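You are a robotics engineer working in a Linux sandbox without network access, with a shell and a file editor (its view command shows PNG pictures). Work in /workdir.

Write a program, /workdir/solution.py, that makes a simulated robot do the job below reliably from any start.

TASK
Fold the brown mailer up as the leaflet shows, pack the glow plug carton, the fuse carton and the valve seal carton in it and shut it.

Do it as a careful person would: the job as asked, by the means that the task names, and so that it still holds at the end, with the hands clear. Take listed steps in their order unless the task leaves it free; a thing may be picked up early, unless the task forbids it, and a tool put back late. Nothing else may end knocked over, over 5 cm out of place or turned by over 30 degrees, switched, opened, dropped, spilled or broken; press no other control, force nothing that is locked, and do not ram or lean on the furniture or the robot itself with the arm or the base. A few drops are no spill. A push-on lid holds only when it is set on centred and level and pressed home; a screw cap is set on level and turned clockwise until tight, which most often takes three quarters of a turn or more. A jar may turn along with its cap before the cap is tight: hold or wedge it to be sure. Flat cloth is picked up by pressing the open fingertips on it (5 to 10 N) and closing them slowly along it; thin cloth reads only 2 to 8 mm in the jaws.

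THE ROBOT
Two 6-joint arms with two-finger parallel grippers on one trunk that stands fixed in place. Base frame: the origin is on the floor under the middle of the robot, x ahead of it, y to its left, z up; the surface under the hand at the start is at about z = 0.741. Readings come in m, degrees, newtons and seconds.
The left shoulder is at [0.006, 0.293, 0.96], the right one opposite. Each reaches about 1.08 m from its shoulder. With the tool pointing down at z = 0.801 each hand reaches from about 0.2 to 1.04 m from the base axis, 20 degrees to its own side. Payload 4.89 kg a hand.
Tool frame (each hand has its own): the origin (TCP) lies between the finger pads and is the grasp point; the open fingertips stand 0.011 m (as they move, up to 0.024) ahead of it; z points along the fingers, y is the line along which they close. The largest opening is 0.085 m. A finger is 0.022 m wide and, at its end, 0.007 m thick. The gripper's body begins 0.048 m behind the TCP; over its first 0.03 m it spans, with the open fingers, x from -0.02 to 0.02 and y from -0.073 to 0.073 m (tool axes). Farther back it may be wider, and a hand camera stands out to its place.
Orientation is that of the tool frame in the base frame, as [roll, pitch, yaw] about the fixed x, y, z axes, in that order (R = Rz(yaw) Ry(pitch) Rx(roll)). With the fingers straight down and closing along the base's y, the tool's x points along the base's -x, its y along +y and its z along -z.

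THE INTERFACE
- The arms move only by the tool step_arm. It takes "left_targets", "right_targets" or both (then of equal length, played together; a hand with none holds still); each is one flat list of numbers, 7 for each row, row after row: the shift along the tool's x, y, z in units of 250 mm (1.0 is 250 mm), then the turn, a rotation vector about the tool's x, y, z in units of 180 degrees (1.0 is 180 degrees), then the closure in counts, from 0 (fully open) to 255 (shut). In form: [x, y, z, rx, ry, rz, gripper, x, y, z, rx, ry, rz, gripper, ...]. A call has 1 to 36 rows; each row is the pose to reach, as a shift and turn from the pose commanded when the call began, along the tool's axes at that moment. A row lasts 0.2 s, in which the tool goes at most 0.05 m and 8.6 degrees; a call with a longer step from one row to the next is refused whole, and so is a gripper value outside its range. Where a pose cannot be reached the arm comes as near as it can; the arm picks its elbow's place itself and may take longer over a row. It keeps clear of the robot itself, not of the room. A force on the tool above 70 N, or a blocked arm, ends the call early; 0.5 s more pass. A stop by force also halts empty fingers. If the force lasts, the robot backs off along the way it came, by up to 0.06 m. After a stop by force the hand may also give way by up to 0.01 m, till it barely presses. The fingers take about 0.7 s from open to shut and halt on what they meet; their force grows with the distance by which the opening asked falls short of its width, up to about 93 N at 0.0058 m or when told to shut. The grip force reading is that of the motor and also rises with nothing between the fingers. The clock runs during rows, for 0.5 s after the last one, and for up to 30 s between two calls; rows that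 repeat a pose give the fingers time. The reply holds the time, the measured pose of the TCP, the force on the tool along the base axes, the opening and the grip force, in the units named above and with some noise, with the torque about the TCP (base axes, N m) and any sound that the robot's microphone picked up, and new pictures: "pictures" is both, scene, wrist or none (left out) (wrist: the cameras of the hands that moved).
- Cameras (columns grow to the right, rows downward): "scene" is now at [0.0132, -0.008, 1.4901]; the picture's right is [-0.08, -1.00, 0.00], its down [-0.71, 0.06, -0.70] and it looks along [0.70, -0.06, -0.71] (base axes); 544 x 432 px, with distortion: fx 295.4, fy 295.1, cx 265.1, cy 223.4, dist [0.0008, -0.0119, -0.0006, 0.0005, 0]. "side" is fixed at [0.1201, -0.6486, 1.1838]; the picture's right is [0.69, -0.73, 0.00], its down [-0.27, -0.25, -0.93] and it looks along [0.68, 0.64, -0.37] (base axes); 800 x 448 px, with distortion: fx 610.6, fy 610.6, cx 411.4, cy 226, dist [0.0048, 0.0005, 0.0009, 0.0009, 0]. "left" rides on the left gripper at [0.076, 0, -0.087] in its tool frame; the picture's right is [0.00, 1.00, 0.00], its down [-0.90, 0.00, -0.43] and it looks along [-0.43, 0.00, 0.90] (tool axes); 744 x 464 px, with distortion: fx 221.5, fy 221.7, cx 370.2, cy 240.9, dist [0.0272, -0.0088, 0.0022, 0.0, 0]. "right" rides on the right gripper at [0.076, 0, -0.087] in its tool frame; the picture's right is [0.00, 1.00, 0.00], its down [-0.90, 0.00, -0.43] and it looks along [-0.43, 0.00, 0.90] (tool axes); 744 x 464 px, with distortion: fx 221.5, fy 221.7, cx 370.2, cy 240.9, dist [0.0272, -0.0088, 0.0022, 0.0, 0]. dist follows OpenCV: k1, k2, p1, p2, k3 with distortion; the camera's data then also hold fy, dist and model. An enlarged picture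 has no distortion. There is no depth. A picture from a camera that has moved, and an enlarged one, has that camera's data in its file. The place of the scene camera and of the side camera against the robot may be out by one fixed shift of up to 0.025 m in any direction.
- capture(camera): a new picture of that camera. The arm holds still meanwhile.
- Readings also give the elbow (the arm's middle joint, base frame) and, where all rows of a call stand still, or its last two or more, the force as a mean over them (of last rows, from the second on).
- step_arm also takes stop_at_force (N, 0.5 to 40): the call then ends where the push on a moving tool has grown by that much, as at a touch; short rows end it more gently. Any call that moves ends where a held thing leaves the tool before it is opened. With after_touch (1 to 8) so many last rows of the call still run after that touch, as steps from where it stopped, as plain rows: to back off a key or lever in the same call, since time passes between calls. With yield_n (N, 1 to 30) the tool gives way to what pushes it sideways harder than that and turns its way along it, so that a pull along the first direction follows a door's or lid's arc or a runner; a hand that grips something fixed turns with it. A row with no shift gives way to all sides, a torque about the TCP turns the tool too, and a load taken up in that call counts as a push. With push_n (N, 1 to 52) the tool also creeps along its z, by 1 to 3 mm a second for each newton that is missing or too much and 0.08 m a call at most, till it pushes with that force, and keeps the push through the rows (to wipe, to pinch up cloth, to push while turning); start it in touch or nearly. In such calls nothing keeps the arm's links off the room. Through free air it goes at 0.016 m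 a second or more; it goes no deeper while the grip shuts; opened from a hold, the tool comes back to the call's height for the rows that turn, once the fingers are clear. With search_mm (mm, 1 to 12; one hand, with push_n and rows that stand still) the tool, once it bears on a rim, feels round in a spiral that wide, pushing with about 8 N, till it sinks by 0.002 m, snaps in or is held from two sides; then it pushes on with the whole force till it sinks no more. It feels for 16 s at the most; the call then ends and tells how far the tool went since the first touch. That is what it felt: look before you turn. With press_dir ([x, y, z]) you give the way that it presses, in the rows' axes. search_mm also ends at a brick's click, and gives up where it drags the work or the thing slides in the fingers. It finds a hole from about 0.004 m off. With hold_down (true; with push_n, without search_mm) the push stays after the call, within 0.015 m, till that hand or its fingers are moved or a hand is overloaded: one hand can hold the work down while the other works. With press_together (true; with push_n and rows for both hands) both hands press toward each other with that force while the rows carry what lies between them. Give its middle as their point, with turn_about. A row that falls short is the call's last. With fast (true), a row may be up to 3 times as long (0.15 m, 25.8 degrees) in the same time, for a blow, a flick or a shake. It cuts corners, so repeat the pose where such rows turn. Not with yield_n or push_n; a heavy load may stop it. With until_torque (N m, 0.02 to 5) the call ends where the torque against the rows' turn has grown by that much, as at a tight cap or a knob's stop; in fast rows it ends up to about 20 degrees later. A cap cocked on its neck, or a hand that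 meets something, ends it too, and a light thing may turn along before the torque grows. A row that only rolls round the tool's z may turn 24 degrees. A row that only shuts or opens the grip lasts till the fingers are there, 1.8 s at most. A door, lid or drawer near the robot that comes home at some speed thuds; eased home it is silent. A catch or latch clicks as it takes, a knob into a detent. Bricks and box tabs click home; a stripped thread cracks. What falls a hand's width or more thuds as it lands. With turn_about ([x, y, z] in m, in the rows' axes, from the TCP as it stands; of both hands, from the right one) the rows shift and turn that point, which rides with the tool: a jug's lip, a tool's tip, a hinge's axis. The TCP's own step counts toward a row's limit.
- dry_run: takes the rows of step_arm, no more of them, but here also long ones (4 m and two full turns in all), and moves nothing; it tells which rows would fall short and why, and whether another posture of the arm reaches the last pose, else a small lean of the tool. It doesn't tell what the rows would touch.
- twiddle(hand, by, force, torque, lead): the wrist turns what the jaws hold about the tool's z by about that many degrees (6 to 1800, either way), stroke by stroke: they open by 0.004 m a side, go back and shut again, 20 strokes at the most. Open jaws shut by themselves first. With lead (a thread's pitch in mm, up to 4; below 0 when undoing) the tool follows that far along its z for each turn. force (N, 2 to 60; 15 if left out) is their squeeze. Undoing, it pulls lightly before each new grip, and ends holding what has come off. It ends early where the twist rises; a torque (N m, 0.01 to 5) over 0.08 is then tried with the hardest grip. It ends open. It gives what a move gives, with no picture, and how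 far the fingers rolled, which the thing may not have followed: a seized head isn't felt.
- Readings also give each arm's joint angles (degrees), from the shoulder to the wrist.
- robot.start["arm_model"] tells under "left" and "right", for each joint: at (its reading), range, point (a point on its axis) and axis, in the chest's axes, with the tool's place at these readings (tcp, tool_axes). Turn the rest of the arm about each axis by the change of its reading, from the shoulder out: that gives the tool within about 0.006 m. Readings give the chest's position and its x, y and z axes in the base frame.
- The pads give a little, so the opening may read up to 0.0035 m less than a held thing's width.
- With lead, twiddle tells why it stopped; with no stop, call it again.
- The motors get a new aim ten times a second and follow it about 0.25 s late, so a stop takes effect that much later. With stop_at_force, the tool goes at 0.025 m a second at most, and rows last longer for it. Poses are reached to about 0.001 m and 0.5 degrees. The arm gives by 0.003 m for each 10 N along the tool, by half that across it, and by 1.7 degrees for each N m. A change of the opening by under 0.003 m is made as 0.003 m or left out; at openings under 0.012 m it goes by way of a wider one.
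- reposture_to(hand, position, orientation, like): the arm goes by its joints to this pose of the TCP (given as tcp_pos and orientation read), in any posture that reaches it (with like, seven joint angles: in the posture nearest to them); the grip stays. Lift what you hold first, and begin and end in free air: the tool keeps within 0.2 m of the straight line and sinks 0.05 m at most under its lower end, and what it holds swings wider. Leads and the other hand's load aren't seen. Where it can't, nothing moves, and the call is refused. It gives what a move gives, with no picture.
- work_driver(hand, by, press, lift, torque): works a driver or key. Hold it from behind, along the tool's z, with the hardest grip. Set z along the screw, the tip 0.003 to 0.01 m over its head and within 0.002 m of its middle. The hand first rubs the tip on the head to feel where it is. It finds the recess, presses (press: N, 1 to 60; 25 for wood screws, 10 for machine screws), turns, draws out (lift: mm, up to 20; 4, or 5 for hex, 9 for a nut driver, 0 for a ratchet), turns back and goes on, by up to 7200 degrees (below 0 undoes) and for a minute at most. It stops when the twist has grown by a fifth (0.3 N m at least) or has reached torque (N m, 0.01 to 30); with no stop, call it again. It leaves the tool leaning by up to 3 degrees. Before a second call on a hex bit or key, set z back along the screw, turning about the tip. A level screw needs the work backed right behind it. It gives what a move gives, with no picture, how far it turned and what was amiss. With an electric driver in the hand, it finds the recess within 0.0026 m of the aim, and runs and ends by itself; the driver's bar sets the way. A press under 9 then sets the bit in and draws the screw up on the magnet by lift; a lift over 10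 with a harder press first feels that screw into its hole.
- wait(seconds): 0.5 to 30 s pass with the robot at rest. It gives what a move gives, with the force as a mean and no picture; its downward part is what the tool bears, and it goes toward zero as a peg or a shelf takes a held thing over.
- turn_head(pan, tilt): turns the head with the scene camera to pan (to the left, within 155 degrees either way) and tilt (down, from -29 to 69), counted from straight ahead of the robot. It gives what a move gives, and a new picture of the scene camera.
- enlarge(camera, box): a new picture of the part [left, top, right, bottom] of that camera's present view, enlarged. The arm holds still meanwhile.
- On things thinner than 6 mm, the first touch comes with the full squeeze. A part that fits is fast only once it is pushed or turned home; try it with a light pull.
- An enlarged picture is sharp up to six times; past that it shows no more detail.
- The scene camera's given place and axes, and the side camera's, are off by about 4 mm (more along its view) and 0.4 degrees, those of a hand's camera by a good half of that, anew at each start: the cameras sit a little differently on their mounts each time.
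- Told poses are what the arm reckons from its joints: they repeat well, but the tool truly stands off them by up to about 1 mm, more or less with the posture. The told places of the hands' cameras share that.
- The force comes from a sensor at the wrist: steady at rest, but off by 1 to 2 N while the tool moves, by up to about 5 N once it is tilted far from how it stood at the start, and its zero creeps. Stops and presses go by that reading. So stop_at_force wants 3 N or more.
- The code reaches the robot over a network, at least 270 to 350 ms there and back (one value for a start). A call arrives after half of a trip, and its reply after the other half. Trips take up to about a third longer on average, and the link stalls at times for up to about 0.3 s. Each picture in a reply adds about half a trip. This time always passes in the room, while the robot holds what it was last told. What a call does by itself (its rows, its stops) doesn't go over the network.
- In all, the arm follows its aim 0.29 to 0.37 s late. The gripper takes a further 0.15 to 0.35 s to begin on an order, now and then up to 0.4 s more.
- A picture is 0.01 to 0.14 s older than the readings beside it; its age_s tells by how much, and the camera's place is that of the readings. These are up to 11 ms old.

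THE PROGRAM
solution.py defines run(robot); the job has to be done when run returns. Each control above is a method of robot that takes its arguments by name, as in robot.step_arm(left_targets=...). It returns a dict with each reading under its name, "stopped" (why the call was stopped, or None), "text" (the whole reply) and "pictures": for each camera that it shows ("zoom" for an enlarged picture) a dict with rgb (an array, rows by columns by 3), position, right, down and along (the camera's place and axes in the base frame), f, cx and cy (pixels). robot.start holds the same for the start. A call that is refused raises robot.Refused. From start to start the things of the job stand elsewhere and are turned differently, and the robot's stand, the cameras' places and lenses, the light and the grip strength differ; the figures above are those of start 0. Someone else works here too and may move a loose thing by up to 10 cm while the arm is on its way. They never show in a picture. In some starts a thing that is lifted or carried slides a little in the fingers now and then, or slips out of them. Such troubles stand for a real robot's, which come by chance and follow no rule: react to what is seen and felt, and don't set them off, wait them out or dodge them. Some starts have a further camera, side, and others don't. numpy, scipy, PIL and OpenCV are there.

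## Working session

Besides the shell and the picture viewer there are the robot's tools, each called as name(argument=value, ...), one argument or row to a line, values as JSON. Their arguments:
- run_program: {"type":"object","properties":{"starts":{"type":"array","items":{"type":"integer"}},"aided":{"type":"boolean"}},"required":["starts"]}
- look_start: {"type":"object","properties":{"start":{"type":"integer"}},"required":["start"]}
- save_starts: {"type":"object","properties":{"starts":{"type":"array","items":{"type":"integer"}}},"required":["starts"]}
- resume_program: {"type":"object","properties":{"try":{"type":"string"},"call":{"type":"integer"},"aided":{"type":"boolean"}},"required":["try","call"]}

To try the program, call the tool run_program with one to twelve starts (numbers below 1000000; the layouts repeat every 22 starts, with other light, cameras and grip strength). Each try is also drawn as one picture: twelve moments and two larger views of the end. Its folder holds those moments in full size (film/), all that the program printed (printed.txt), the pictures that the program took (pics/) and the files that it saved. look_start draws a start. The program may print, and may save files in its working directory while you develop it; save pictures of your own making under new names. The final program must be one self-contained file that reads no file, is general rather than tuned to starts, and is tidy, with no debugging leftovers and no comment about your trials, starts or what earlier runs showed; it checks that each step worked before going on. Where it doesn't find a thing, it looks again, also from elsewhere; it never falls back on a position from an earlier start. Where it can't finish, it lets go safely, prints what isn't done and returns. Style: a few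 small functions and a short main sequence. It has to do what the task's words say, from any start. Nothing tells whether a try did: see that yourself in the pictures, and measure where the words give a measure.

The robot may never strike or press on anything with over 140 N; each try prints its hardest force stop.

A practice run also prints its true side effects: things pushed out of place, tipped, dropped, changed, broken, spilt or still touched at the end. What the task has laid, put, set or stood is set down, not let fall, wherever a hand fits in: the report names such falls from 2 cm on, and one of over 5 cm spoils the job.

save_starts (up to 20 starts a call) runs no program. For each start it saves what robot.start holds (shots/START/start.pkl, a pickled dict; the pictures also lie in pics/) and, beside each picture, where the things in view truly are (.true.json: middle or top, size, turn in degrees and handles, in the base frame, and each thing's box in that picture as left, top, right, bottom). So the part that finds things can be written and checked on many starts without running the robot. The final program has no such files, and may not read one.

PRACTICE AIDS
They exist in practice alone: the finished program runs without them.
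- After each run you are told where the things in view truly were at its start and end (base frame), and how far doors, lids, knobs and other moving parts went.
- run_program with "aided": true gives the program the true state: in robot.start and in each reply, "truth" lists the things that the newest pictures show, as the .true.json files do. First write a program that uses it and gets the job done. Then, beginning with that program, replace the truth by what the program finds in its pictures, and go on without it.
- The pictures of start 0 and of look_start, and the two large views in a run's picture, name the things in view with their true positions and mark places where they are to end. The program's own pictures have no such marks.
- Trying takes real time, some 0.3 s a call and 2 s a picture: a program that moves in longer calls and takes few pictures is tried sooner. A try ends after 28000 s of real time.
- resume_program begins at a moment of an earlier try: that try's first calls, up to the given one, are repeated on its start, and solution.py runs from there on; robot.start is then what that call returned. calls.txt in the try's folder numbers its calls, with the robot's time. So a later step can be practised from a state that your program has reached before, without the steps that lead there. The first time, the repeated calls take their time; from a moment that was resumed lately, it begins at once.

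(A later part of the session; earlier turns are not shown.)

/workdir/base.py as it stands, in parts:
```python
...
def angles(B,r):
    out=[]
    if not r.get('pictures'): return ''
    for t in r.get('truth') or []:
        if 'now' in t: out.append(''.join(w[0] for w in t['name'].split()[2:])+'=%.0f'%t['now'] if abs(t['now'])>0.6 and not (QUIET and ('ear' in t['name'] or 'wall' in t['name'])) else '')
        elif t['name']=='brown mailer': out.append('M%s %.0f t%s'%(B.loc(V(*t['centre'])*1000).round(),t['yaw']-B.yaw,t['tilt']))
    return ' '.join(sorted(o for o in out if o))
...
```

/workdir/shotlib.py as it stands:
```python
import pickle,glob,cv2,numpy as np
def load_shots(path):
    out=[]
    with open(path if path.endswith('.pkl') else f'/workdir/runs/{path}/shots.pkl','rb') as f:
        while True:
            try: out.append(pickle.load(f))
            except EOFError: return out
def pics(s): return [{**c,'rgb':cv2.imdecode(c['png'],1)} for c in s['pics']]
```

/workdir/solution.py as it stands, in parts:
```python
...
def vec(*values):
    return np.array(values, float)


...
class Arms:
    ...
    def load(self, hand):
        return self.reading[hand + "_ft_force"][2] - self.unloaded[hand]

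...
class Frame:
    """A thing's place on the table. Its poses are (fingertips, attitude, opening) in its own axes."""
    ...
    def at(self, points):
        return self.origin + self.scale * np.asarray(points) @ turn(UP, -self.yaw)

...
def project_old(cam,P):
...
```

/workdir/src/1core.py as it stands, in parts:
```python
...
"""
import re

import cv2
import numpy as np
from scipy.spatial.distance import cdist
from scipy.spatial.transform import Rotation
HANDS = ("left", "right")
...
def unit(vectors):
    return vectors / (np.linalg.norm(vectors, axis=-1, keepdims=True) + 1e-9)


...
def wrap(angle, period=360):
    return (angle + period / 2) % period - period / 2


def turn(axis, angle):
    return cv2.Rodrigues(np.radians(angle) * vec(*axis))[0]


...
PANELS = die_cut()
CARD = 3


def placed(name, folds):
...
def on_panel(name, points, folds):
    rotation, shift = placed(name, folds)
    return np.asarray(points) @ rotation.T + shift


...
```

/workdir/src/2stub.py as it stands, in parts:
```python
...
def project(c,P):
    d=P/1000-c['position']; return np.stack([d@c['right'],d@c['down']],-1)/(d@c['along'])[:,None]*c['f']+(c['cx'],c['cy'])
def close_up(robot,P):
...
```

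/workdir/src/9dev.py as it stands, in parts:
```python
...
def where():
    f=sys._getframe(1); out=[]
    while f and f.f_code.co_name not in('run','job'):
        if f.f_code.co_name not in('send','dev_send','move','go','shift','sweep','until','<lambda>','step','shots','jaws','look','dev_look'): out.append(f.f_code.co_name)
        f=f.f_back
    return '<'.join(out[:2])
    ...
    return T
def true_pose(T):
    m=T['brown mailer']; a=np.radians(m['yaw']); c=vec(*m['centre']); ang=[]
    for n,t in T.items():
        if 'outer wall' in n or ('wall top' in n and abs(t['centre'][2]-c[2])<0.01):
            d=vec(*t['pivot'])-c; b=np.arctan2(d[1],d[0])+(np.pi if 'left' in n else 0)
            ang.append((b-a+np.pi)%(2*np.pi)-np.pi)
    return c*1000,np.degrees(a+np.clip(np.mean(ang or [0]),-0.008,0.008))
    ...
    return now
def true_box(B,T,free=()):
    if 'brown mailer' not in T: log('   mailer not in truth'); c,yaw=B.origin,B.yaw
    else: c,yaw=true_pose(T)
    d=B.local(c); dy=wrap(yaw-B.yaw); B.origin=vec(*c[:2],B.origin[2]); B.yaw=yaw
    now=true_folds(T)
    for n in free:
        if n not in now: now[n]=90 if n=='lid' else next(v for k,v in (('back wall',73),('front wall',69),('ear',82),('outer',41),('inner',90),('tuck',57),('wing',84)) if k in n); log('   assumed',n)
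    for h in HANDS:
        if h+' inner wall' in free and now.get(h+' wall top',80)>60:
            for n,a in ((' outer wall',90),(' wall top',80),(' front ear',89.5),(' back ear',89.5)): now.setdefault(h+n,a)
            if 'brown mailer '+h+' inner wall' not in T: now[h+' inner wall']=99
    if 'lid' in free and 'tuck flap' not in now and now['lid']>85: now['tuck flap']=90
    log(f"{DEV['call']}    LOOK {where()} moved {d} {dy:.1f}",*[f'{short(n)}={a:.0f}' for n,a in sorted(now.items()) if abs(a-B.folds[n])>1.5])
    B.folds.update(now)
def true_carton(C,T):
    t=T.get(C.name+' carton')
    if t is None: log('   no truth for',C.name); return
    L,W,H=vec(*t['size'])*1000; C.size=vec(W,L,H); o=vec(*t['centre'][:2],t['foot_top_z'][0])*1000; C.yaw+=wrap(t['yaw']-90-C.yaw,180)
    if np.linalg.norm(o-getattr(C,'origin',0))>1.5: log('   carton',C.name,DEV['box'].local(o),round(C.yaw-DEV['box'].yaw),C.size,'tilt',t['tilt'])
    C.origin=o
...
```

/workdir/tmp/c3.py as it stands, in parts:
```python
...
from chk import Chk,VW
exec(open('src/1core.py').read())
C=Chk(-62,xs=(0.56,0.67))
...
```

View /workdir/tmp/a.png

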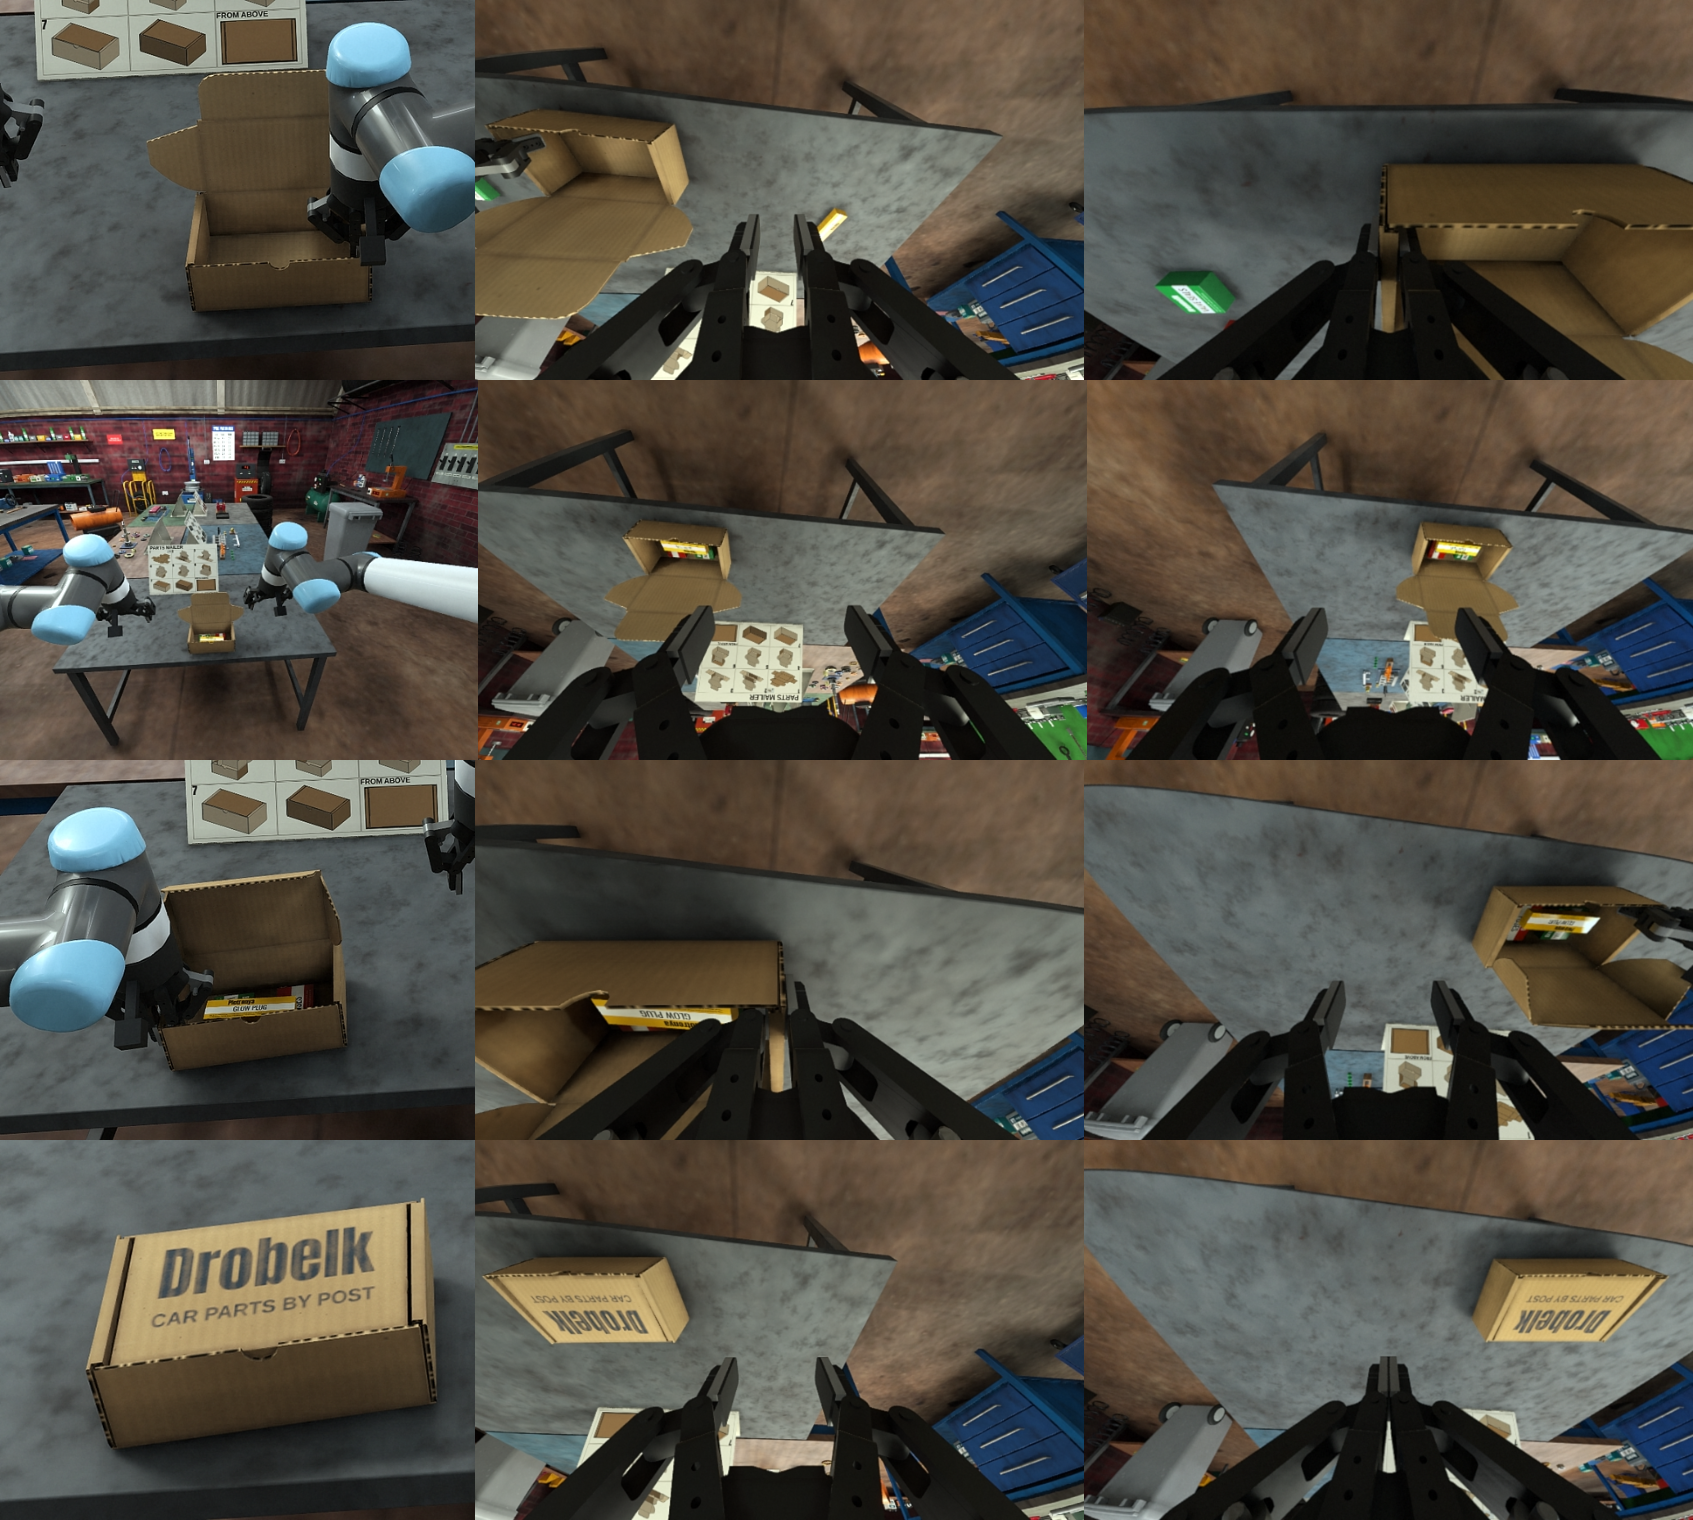

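```bash
cd /workdir && cat > tmp/v2.py <<'E'
import sys,json,os; sys.path.insert(0,'/workdir')
from shotlib import *
from solution import project_old,vec,Frame
def hsv(c): return cv2.cvtColor(np.float32(c).reshape(1,-1,3),cv2.COLOR_RGB2HSV)[0]
for s in sorted(os.listdir('shots'),key=int):
    st=pickle.load(open(f'shots/{s}/start.pkl','rb')); out=[]
    T={t['name']:t for f in glob.glob(f'shots/{s}/**/*.true.json',recursive=True) for t in (lambda j:j if isinstance(j,list) else j['things'])(json.load(open(f)))}
    m=T['brown mailer']; B=Frame(None,vec(*m['centre'])*1000,m['yaw']); o=B.origin
    for n in ('scene','left'):
        c=st['pictures'][n]
        def S(P):
            q=project_old(c,P).reshape(-1,2).round().astype(int); H,W=c['rgb'].shape[:2]; k=(q>=0).all(1)&(q<(W,H)).all(1); return c['rgb'][q[k,1],q[k,0]].astype(float)
        G=lambda x,y,z:np.stack(np.broadcast_arrays(np.array(x)[:,None],np.array(y),z),-1)
        t=S(G(range(690,1000,8),o[1]+np.arange(-450,450,8),o[2])); t=t[t.sum(1)>120]
        if not len(t): continue
        tb=np.median(t,0); cast=np.median(t/t.mean(1,keepdims=True),0)
        def f(p): 
            if not len(p): return '-'
            h=hsv(np.median(p,0)/cast)[0]; return f'{h[0]:.0f}/{h[1]*100:.0f}/{h[2]:.0f}'
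        r=f"{n[0]} {tb.mean():.0f} {cast[0]:.2f},{cast[2]:.2f} c{f(S(B.at(G(range(-80,80,5),range(-50,200,5),1.5))))} f{f(S(G(range(450,520,8),range(-200,200,8),o[2])))}"
        if n=='scene':
          for k in ('valve seal','fuse','glow plug'):
            t=T.get(k+' carton')
            if t:
                p=S(vec(*t['centre'])*1000+G(range(-24,25,3),range(-24,25,3),0)); h=hsv(p/cast); r+=' '+f(p[np.argsort(-h[:,1]*np.minimum(h[:,2],100))[:40]])
        out.append(r)
    print(s,*out,sep=' | ')
E
python tmp/v2.py
```

```text
0 | s 121 1.00,0.98 c38/34/207 f48/39/60 132/66/78 359/89/118 47/65/152 | l 111 1.00,0.96 c38/34/188 f48/38/94
1 | s 119 1.02,0.97 c42/31/188 f24/28/44 209/4/92 1/78/115 44/82/145 | l 115 1.10,0.95 c39/38/190 f25/33/89
2 | s 111 1.04,0.94 c35/37/208 f36/36/57 137/65/123 4/84/178 43/93/137 | l 109 1.02,0.92 c36/31/207 f37/29/103
3 | s 110 1.11,0.86 c36/23/198 f26/32/49 139/61/88 2/83/119 46/86/167 | l 119 1.00,1.00 c32/7/110 f30/41/99
4 | s 117 0.99,1.00 c38/37/184 f47/54/52 132/65/138 358/85/137 41/100/108 | l 116 1.00,0.96 c38/38/189 f48/52/107
5 | s 149 1.03,0.94 c58/15/248 f39/30/77 138/61/106 4/86/128 45/83/209 | l 95 1.02,0.97 c34/34/198 f36/36/84
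6 | s 117 1.05,0.96 c42/37/198 f26/39/51 140/68/142 4/83/138 47/56/102 | l 104 0.97,1.00 c39/36/178 f26/37/89
7 | s 139 1.06,0.93 c37/35/216 f26/46/59 132/67/145 356/74/152 41/83/170 | l 132 1.04,0.93 c40/40/215 f33/50/107
8 | s 101 1.01,0.94 c32/32/204 f45/47/46 136/62/117 357/87/119 41/94/143 | l 96 1.05,0.92 c35/38/202 f48/53/83
9 | s 132 1.08,0.89 c36/26/210 f13/27/59 145/38/129 360/70/185 47/44/181 | l 126 1.09,0.87 c36/31/208 f20/32/107
10 | s 108 1.02,0.94 c39/38/205 f36/35/53 135/67/97 6/90/138 48/80/144 | l 100 1.05,0.94 c41/41/194 f39/37/92
11 | s 102 1.06,0.93 c43/29/189 f33/32/41 135/64/126 1/85/119 44/56/137 | l 129 1.09,0.93 c52/19/234 f35/24/99
12 | s 101 1.08,0.94 c39/35/177 f44/52/51 135/38/123 356/55/166 45/57/166 | l 116 1.07,0.89 c40/39/206 f48/52/111
13 | s 107 0.99,1.00 c34/29/193 f16/25/56 129/49/148 355/81/186 40/75/156 | l 105 1.03,0.95 c38/34/199 f25/33/107
14 | s 139 0.98,0.96 c41/28/215 f38/47/65 142/59/91 6/88/126 46/93/119 | l 132 1.08,0.94 c39/30/214 f38/44/117
15 | s 106 1.08,0.91 c31/28/213 f8/26/59 140/65/117 2/82/143 43/100/142 | l 92 1.02,0.99 c34/32/199 f23/28/98
16 | s 102 1.01,0.97 c35/33/211 f24/41/77 135/57/95 4/92/116 42/76/134 | l 118 0.97,1.02 c34/30/251 f26/33/137
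17 | s 133 1.11,0.91 c41/33/213 f47/32/51 132/60/130 3/87/123 45/79/166 | l 131 1.10,0.91 c41/35/221 f49/32/84
18 | s 103 1.07,0.95 c36/35/180 f31/51/43 138/49/103 6/82/123 46/69/129 | l 126 1.04,0.96 c36/34/234 f31/46/102
19 | s 118 1.09,0.90 c37/21/216 f38/27/71 149/61/117 10/92/98 50/86/133 | l 84 1.07,0.91 c32/33/178 f36/33/87
20 | s 112 0.96,1.02 c35/34/219 f21/39/56 139/43/68 3/38/117 34/14/86 | l 114 1.00,0.96 c36/34/227 f23/42/87
21 | s 97 1.06,0.93 c39/37/186 f41/60/54 138/37/95 9/88/128 48/100/101 | l 125 1.09,0.90 c40/31/232 f40/48/123
22 | s 107 1.04,0.90 c34/35/214 f37/35/53 135/81/86 7/100/117 45/82/160 | l 112 1.05,0.95 c47/4/109 f39/31/97
33 | s 111 1.03,0.96 c38/33/179 f34/30/46 137/56/125 8/89/114 44/71/126 | l 96 1.08,0.94 c40/37/166 f39/32/82
42 | s 112 1.03,0.99 c36/38/203 f28/50/62 129/60/51 3/82/116 45/77/190 | l 111 1.07,0.96 c35/34/203 f31/42/101
1005 | s 148 1.03,0.93 c38/31/230 f44/43/58 133/58/141 359/76/155 42/88/158 | l 132 1.01,0.93 c38/32/215 f45/43/90
20011 | s 130 1.10,0.89 c36/29/233 f23/43/63 136/52/158 4/74/209 47/60/122 | l 116 1.03,0.94 c35/35/228 f29/47/121
777777 | s 93 1.01,0.95 c39/35/167 f42/38/41 132/54/110 359/82/125 39/70/125 | l 100 1.02,0.94 c40/36/187 f42/33/91
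```

```bash
cd /workdir && mkdir -p old/stub && cp src/2stub.py src/9dev.py old/stub/ && rm src/2stub.py && cat > src/2vision.py <<'E'
# ---------------------------------------------------------------- seeing

def grid(*axes):
    return np.stack(np.meshgrid(*axes, indexing="ij"), axis=-1).astype(float)


def span(reach, step):
    return step * np.arange(-(reach // step), reach // step + 1)


def sample(image, pixels):
    """An image's values at pixels; NaN outside it."""
    spots = np.float32(pixels).reshape(len(pixels), -1, 2)
    values = cv2.remap(image, spots, None, cv2.INTER_LINEAR, borderValue=(np.nan,) * 4)
    return values.reshape(pixels.shape[:-1] + image.shape[2:])


class Camera:
    """A camera with its colour cast and the error of its mount (shift and turn in its own axes)."""

    def __init__(self, arms, name):
        self.arms, self.name, self.cast, self.error, self.last = arms, name, np.ones(3), np.zeros(6), None

    def view(self):
        self.last = View(self, self.arms.robot.capture(camera=self.name)["pictures"][self.name])
        return self.last

    def close_up(self, points):
        """An enlarged view of points, for a camera that has not moved since its last view."""
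        pixels, size = self.last.project(points), self.last.rgb.shape[1::-1]
        corners = np.clip([pixels.min(axis=0) - 10, pixels.max(axis=0) + 10], 0, size)
        reply = self.arms.robot.enlarge(camera=self.name, box=corners.astype(int).ravel().tolist())
        return View(self, reply["pictures"]["zoom"])

    def unknowns(self):
        spreads = (12, 12, 12, 0.4, 0.4, 0.4) if self.name == "scene" else (2, 2, 2.5, 0.25, 0.25, 0.25)
        return [(self.error, k, spread) for k, spread in enumerate(spreads)]


class View:
    def __init__(self, camera, picture):
        self.camera, self.rgb = camera, np.float32(picture["rgb"])
        self.position = 1000 * vec(*picture["position"])
        self.axes = np.column_stack([picture[axis] for axis in ("right", "down", "along")])
        self.focal, self.centre = vec(picture["f"], picture.get("fy", picture["f"])), vec(picture["cx"], picture["cy"])
        self.distortion = picture.get("dist", np.zeros(5))

    def eye(self):
        return self.position + self.axes @ self.camera.error[:3]

    def project(self, points):
        rays = (points - self.eye()) @ (self.axes @ turn(self.camera.error[3:], 1))
        flat = rays[..., :2] / np.maximum(rays[..., 2:], 1)
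        k1, k2, p1, p2, k3 = self.distortion
        r2 = np.minimum(flat[..., :1] ** 2 + flat[..., 1:] ** 2, 4.5)
        stretch = 1 + r2 * (k1 + r2 * (k2 + r2 * k3)) + 2 * (flat @ (p2, p1))[..., None]
        return (flat * stretch + r2 * (p2, p1)) * self.focal + self.centre

    def colours(self):
        return cv2.GaussianBlur(self.rgb, (0, 0), 0.7) / np.float32(self.camera.cast)

    def hsv(self):
        return cv2.split(cv2.cvtColor(self.colours(), cv2.COLOR_RGB2HSV))


def edges_of(faces):
    """Start and end of every edge of some convex faces, and the normal of its face."""
    counts = list(map(len, faces))
    starts, ends = np.vstack(faces), np.vstack([part for face in faces for part in (face[1:], face[:1])])
    first = np.cumsum([0] + counts[:-1])
    normals = unit(np.cross(ends[first] - starts[first], ends[first + 1] - starts[first + 1]))
    return starts, ends, np.repeat(normals, counts, axis=0), first


class Sight:
    """The short pieces of a thing's edges that one view shows, and what the picture holds across them."""

    def __init__(self, thing, view):
        self.thing, self.view, self.colours, self.mask = thing, view, view.colours(), thing.mask(view)

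    def pick(self, edges):
        starts, ends, normals, first = edges
        eye, lengths = self.view.eye(), np.linalg.norm(ends - starts, axis=1)
        counts = np.round(lengths / self.thing.piece).astype(int)
        edge = np.repeat(np.arange(len(starts)), counts)
        share = ((np.arange(len(edge)) - (np.cumsum(counts) - counts)[edge] + 0.5) / counts[edge])[:, None]
        along = unit(ends - starts)[edge]
        outward = np.cross(along, normals[edge])
        rays = starts[edge] + share * (ends - starts)[edge] + 5 * outward - eye
        sides = rays @ np.cross(starts - eye, ends - eye).T
        meets = np.minimum.reduceat(sides, first, axis=1) * np.maximum.reduceat(sides, first, axis=1) > 0
        planes = np.sum((starts - eye) * normals, axis=1)[first]
        hidden = (meets & ((rays @ normals[first].T - planes) * np.sign(planes) > -1.5)).any(axis=1)
        shown = ~hidden & np.isfinite(sample(self.mask, self.view.project(eye + rays)))
        self.edge, self.share, self.free = edge[shown], share[shown], ~meets.any(axis=1)[shown]
        facing = -np.sum(unit(rays) * normals[edge], axis=1, keepdims=True)[shown]
        self.lift = self.thing.thickness / 2 * np.clip(3 * facing, -1, 1)
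        points = self.points(edges)
        self.pixels = self.view.project(points)
        self.along = self.view.project(points + along[shown]) - self.pixels
        normal = unit(self.along[:, ::-1] * (1, -1))
        sideways = unit(np.cross(along, rays))[shown]
        sideways *= np.where(np.sum(sideways * outward[shown], axis=1, keepdims=True) < 0, -1, 1)
        self.across = normal * np.sum(normal * (self.view.project(points + sideways) - self.pixels), axis=1)[:, None]
        self.grain = 1 / np.linalg.norm(self.across, axis=1)
        return shown.any()

    def points(self, edges):
        starts, ends, normals = (part[self.edge] for part in edges[:3])
        return starts + self.share * (ends - starts) + self.lift * normals

    def shifts(self, edges):
        """How far outward the pieces seem to move, in millimetres, if the edges lie like this."""
        return np.sum((self.view.project(self.points(edges)) - self.pixels) * self.across, axis=1) * self.grain ** 2

    def strength(self, offsets):
        """How much the picture looks like each piece's edge at offsets outward from it, from 0 to 1."""
        def profile(image, pixels):
            steps = (offsets + pixels * np.maximum(self.grain, 0.6)[:, None])[..., None, None]
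            spread = np.linspace(-0.4, 0.4, 5)[:, None] * self.thing.piece * self.along[:, None, None]
            return sample(image, self.pixels[:, None, None] + steps * self.across[:, None, None] + spread).mean(axis=2)
        inner, outer = profile(self.colours, -1), profile(self.colours, 1)
        change = np.linalg.norm((inner - outer) @ vec((0.33, 1.5, 0), (0.33, 0, 1), (0.33, -1.5, -1)), axis=-1)
        light = (profile(self.colours, -3) + profile(self.colours, 3)).mean(axis=-1) + 30
        contrast = change ** 2 / (change ** 2 + (0.08 * light) ** 2)
        ending = np.clip(profile(self.mask, -3) - profile(self.mask, 3), -0.3, 0.7)
        return np.nan_to_num(contrast * (0.3 + ending * self.free[:, None])), np.nan_to_num(change)


class Thing(Frame):
    """Something on the table that is found by laying the edges of its faces over pictures."""

    def visible(self, sights):
        edges = edges_of(self.faces())
        return [sight for sight in sights if sight.pick(edges)]

    def agreement(self, sights):
        """For each visible piece of edge, how well the pictures bear it out."""
        offsets = span(4, 1)
        return np.concatenate([[0]] + [(sight.strength(offsets)[0] * np.exp(-offsets ** 2 / 18)).max(axis=1)
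                                       for sight in self.visible(sights)])

    def score(self, sights):
        return np.sum(self.agreement(sights) - 0.15)

    def search(self, sights, reach, swing, step):
        """Move to the place on a coarse grid where the outline fits best."""
        shifts = grid(span(reach, step), span(reach, step), [0]).reshape(-1, 1, 3)
        best = -np.inf, self.origin, self.yaw
        for self.yaw in self.yaw + span(swing, 5):
            votes = -np.linalg.norm(shifts[:, 0], axis=1) / reach
            for sight in self.visible(sights):
                some = np.flatnonzero(sight.free)[::2]
                if len(some):
                    pixels = sight.view.project(sight.points(edges_of(self.faces()))[some] + shifts)
                    inner, outer = (sample(sight.mask, pixels + way * step * sight.across[some]) for way in (-1, 1))
                    votes += np.nansum(inner - outer, axis=1)
            best = max(best, (votes.max(), self.origin + shifts[votes.argmax(), 0], self.yaw), key=lambda x: x[0])
        _, self.origin, self.yaw = best

    def fit(self, sights, unknowns=(), blurs=(6, 2.5, 1.5)):
        """Adjust the place, and unknowns given as (holder, key, spread), till the edges lie on the pictures' edges."""
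        unknowns = [(self.origin, 0, 15), (self.origin, 1, 15), (vars(self), "yaw", 8), *unknowns]
        total = np.zeros(len(unknowns))
        for widest in blurs:
            seen, offsets = self.visible(sights), span(2.5 * widest + 1, 0.5)
            if not seen:
                return
            strength, change = map(np.vstack, zip(*[sight.strength(offsets) for sight in seen]))
            peaks = strength * (change >= maximum_filter1d(change, 5, mode="constant", cval=np.inf)) + 1e-9
            noise = 1 + (0.4 * np.concatenate([sight.grain for sight in seen])) ** 2
            slopes = []
            for holder, key, spread in unknowns:
                holder[key] += spread / 100
                edges = edges_of(self.faces())
                slopes.append(100 * np.concatenate([sight.shifts(edges) for sight in seen]))
                holder[key] -= spread / 100
            slopes, step = np.array(slopes), np.zeros(len(unknowns))
            for blur in np.geomspace(widest, 0.5, 15):
                near = peaks * np.exp(-(offsets - (step @ slopes)[:, None]) ** 2 / (2 * (noise + blur ** 2))[:, None])
                targets = near ** 2 @ offsets / (np.sum(near ** 2, axis=1) + 1e-30)
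                weighted = slopes * 0.3 * near.max(axis=1) / (noise + blur ** 2)
                step = np.linalg.solve(weighted @ slopes.T + np.eye(len(step)), weighted @ targets - total)
            total += step
            for (holder, key, spread), amount in zip(unknowns, step):
                holder[key] += spread * amount


class Mailer(Thing):
    piece, thickness = 16, CARD

    def __init__(self, arms, origin):
        super().__init__(arms, origin, -90)
        self.folds, self.loose = dict.fromkeys(PANELS, 0.0), set()

    def faces(self):
        return [self.at(on_panel(name, CORNERS[name], self.folds)) for name in PANELS]

    def mask(self, view):
        red, _, blue = cv2.split(view.colours())
        return np.clip(7 * (red - blue) / (red + 30) - 0.3, 0, 1)

    def scan(self, sights, name):
        """Try a crease at all its angles."""
        expected, scores = self.folds[name], {}
        for angle in range(-8, 112, 4):
            self.folds[name] = angle
            scores[angle] = self.score(sights) - min(abs(angle - expected) / 15, 1.5)
        self.folds[name] = max(scores, key=scores.get)

    def follow(self, views, *creases):
        sights, options = [Sight(self, view) for view in views], []
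        before = self.origin.copy(), self.yaw, dict(self.folds)
        for reach in (0, 110):
            self.origin, self.yaw, self.folds = copy.deepcopy(before)
            if reach:
                self.search(sights, reach, 20, 8)
            self.fit(sights, [(self.folds, name, 8 if name in creases else 4) for name in self.loose])
            options.append((self.score(sights) - reach / 50, self.origin, self.yaw, self.folds))
        _, self.origin, self.yaw, self.folds = max(options, key=lambda option: option[0])
        for name in creases:
            self.scan(sights, name)
        self.fit(sights, [(self.folds, name, 4) for name in self.loose], blurs=(3, 1.5))
        return self.agreement(sights).mean()


E
python - <<'E'
p='src/1core.py'; s=open(p).read()
s=s.replace("import re\n","import copy\nimport re\n").replace("from scipy.spatial.distance","from scipy.ndimage import maximum_filter1d\nfrom scipy.spatial.distance")
s=s.replace("CARD = 3\n","CARD = 3\nCORNERS = {name: np.insert(vec(*outline), 2, CARD / 2, axis=1) for name, (*_, outline) in PANELS.items()}\n")
open(p,'w').write(s)
E
cat > off.py <<'E'
# offline vision harness
import sys,time; sys.path.insert(0,'/workdir')
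from shotlib import *
cv2.setNumThreads(1)
exec(open('/workdir/src/1core.py').read()+open('/workdir/src/2vision.py').read())
_d=open('/workdir/old/stub/9dev.py').read(); exec(_d[_d.index('def true_pose'):_d.index('def true_box')])
np.set_printoptions(precision=1,suppress=True,linewidth=200)
def short(n): return ''.join(w[0] for w in n.split())
def views(s,cams): return [View(cams['scene' if p['name']=='zoom' else p['name']],p) for p in pics(s)]
def draw(things,vs,path='/workdir/tmp/a.png',H=500,crop=True):
    ims=[]
    for v in vs:
        P=[]
        for t in things:
            g=Sight(t,v)
            if g.pick(edges_of(t.faces())): P.append((g.pixels,g.along*t.piece*.3,g.free))
        q=np.vstack([p[0] for p in P]) if P and crop else vec((0,0),v.rgb.shape[1::-1]); lo=np.maximum(q.min(0)-25,0).astype(int); hi=np.minimum(q.max(0)+25,v.rgb.shape[1::-1]).astype(int)
        k=min(H/(hi[1]-lo[1]),1.3*H/(hi[0]-lo[0])); im=cv2.resize(v.rgb[lo[1]:hi[1],lo[0]:hi[0]].astype(np.uint8),None,fx=k,fy=k,interpolation=cv2.INTER_CUBIC)
        for p in P:
            for c,a,f in zip(*p): cv2.line(im,*[tuple(int(x) for x in ((c+w*a-lo+.5)*k-.5)*16) for w in(-1,1)],(0,255,255) if f else (255,0,255),1,cv2.LINE_AA,4)
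        ims.append(cv2.copyMakeBorder(im,0,H+2-im.shape[0],0,0,0))
    im=np.hstack(ims)[...,::-1]
    if path: cv2.imwrite(path,im)
    return im
def err(box,T):
    if 'brown mailer' not in T: return vec(np.nan,np.nan,np.nan)
    c,y=true_pose(T); return vec(*(box.origin-c)[:2],wrap(box.yaw-y))
def calibrate(S):
    cams={n:Camera(None,n) for n in('scene',)+HANDS}; box=Mailer(None,(800,0,740)); ov=views(S[0],cams); T=S[0]['truth']
    for v in ov:
        c=sample(v.rgb,v.project(grid(np.arange(680,1050,8),np.arange(-450,450,8),[740]))).reshape(-1,3); c=c[c.mean(1)>45]; c/=c.mean(1,keepdims=True)
        v.camera.cast=np.median(c[c[:,0]-c[:,2]<np.percentile(c[:,0]-c[:,2],60)],0)
    t=time.time(); sights=[Sight(box,v) for v in ov]; box.search(sights[1:],360,180,12); e0=err(box,T); t1=time.time()-t
    box.fit(sights,[(box.origin,2,10),*cams['scene'].unknowns()],blurs=(10,6,2.5)); z=T['brown mailer']['foot_top_z'][0]*1000
    msg=f"search {e0} {t1:.1f}s fit {err(box,T)} z{box.origin[2]-z:.1f} q{box.agreement(sights).mean():.2f}"
    box.origin[2]=S[1]['prior']['origin'][2]
    vs=views(S[1],cams)+views(S[2],cams)+views(S[3],cams); sights=[Sight(box,v) for v in vs]
    box.fit(sights,[(vars(box),'scale',0.02)]+[u for c in cams.values() for u in c.unknowns()],blurs=(8,4,2,1.5))
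    msg+=f" | calib {err(box,T)} z{box.origin[2]-z:.1f} scale {box.scale:.4f} q{box.agreement(sights).mean():.2f} "+' '.join(str(c.error) for c in cams.values())
    return box,cams,vs,msg
RUNS='037_start0 040_start5 041_start17 044_start14 044_start16 044_start20 044_start21'.split()
E
cat > tmp/v3.py <<'E'
from off import *
for r in RUNS:
    box,cams,vs,msg=calibrate(load_shots(r)); print(r[4:],msg)
draw([box],[vs[0],vs[1],vs[3]])
E
PYTHONPATH=. python tmp/v3.py
```

```text
Traceback (most recent call last):
  File "/workdir/tmp/v3.py", line 1, in <module>
    from off import *
  File "/workdir/off.py", line 3, in <module>
    from shotlib import *
  File "/workdir/shotlib.py", line 1, in <module>
    import pickle,glob,cv2,numpy as np
ModuleNotFoundError: No module named 'cv2'
```

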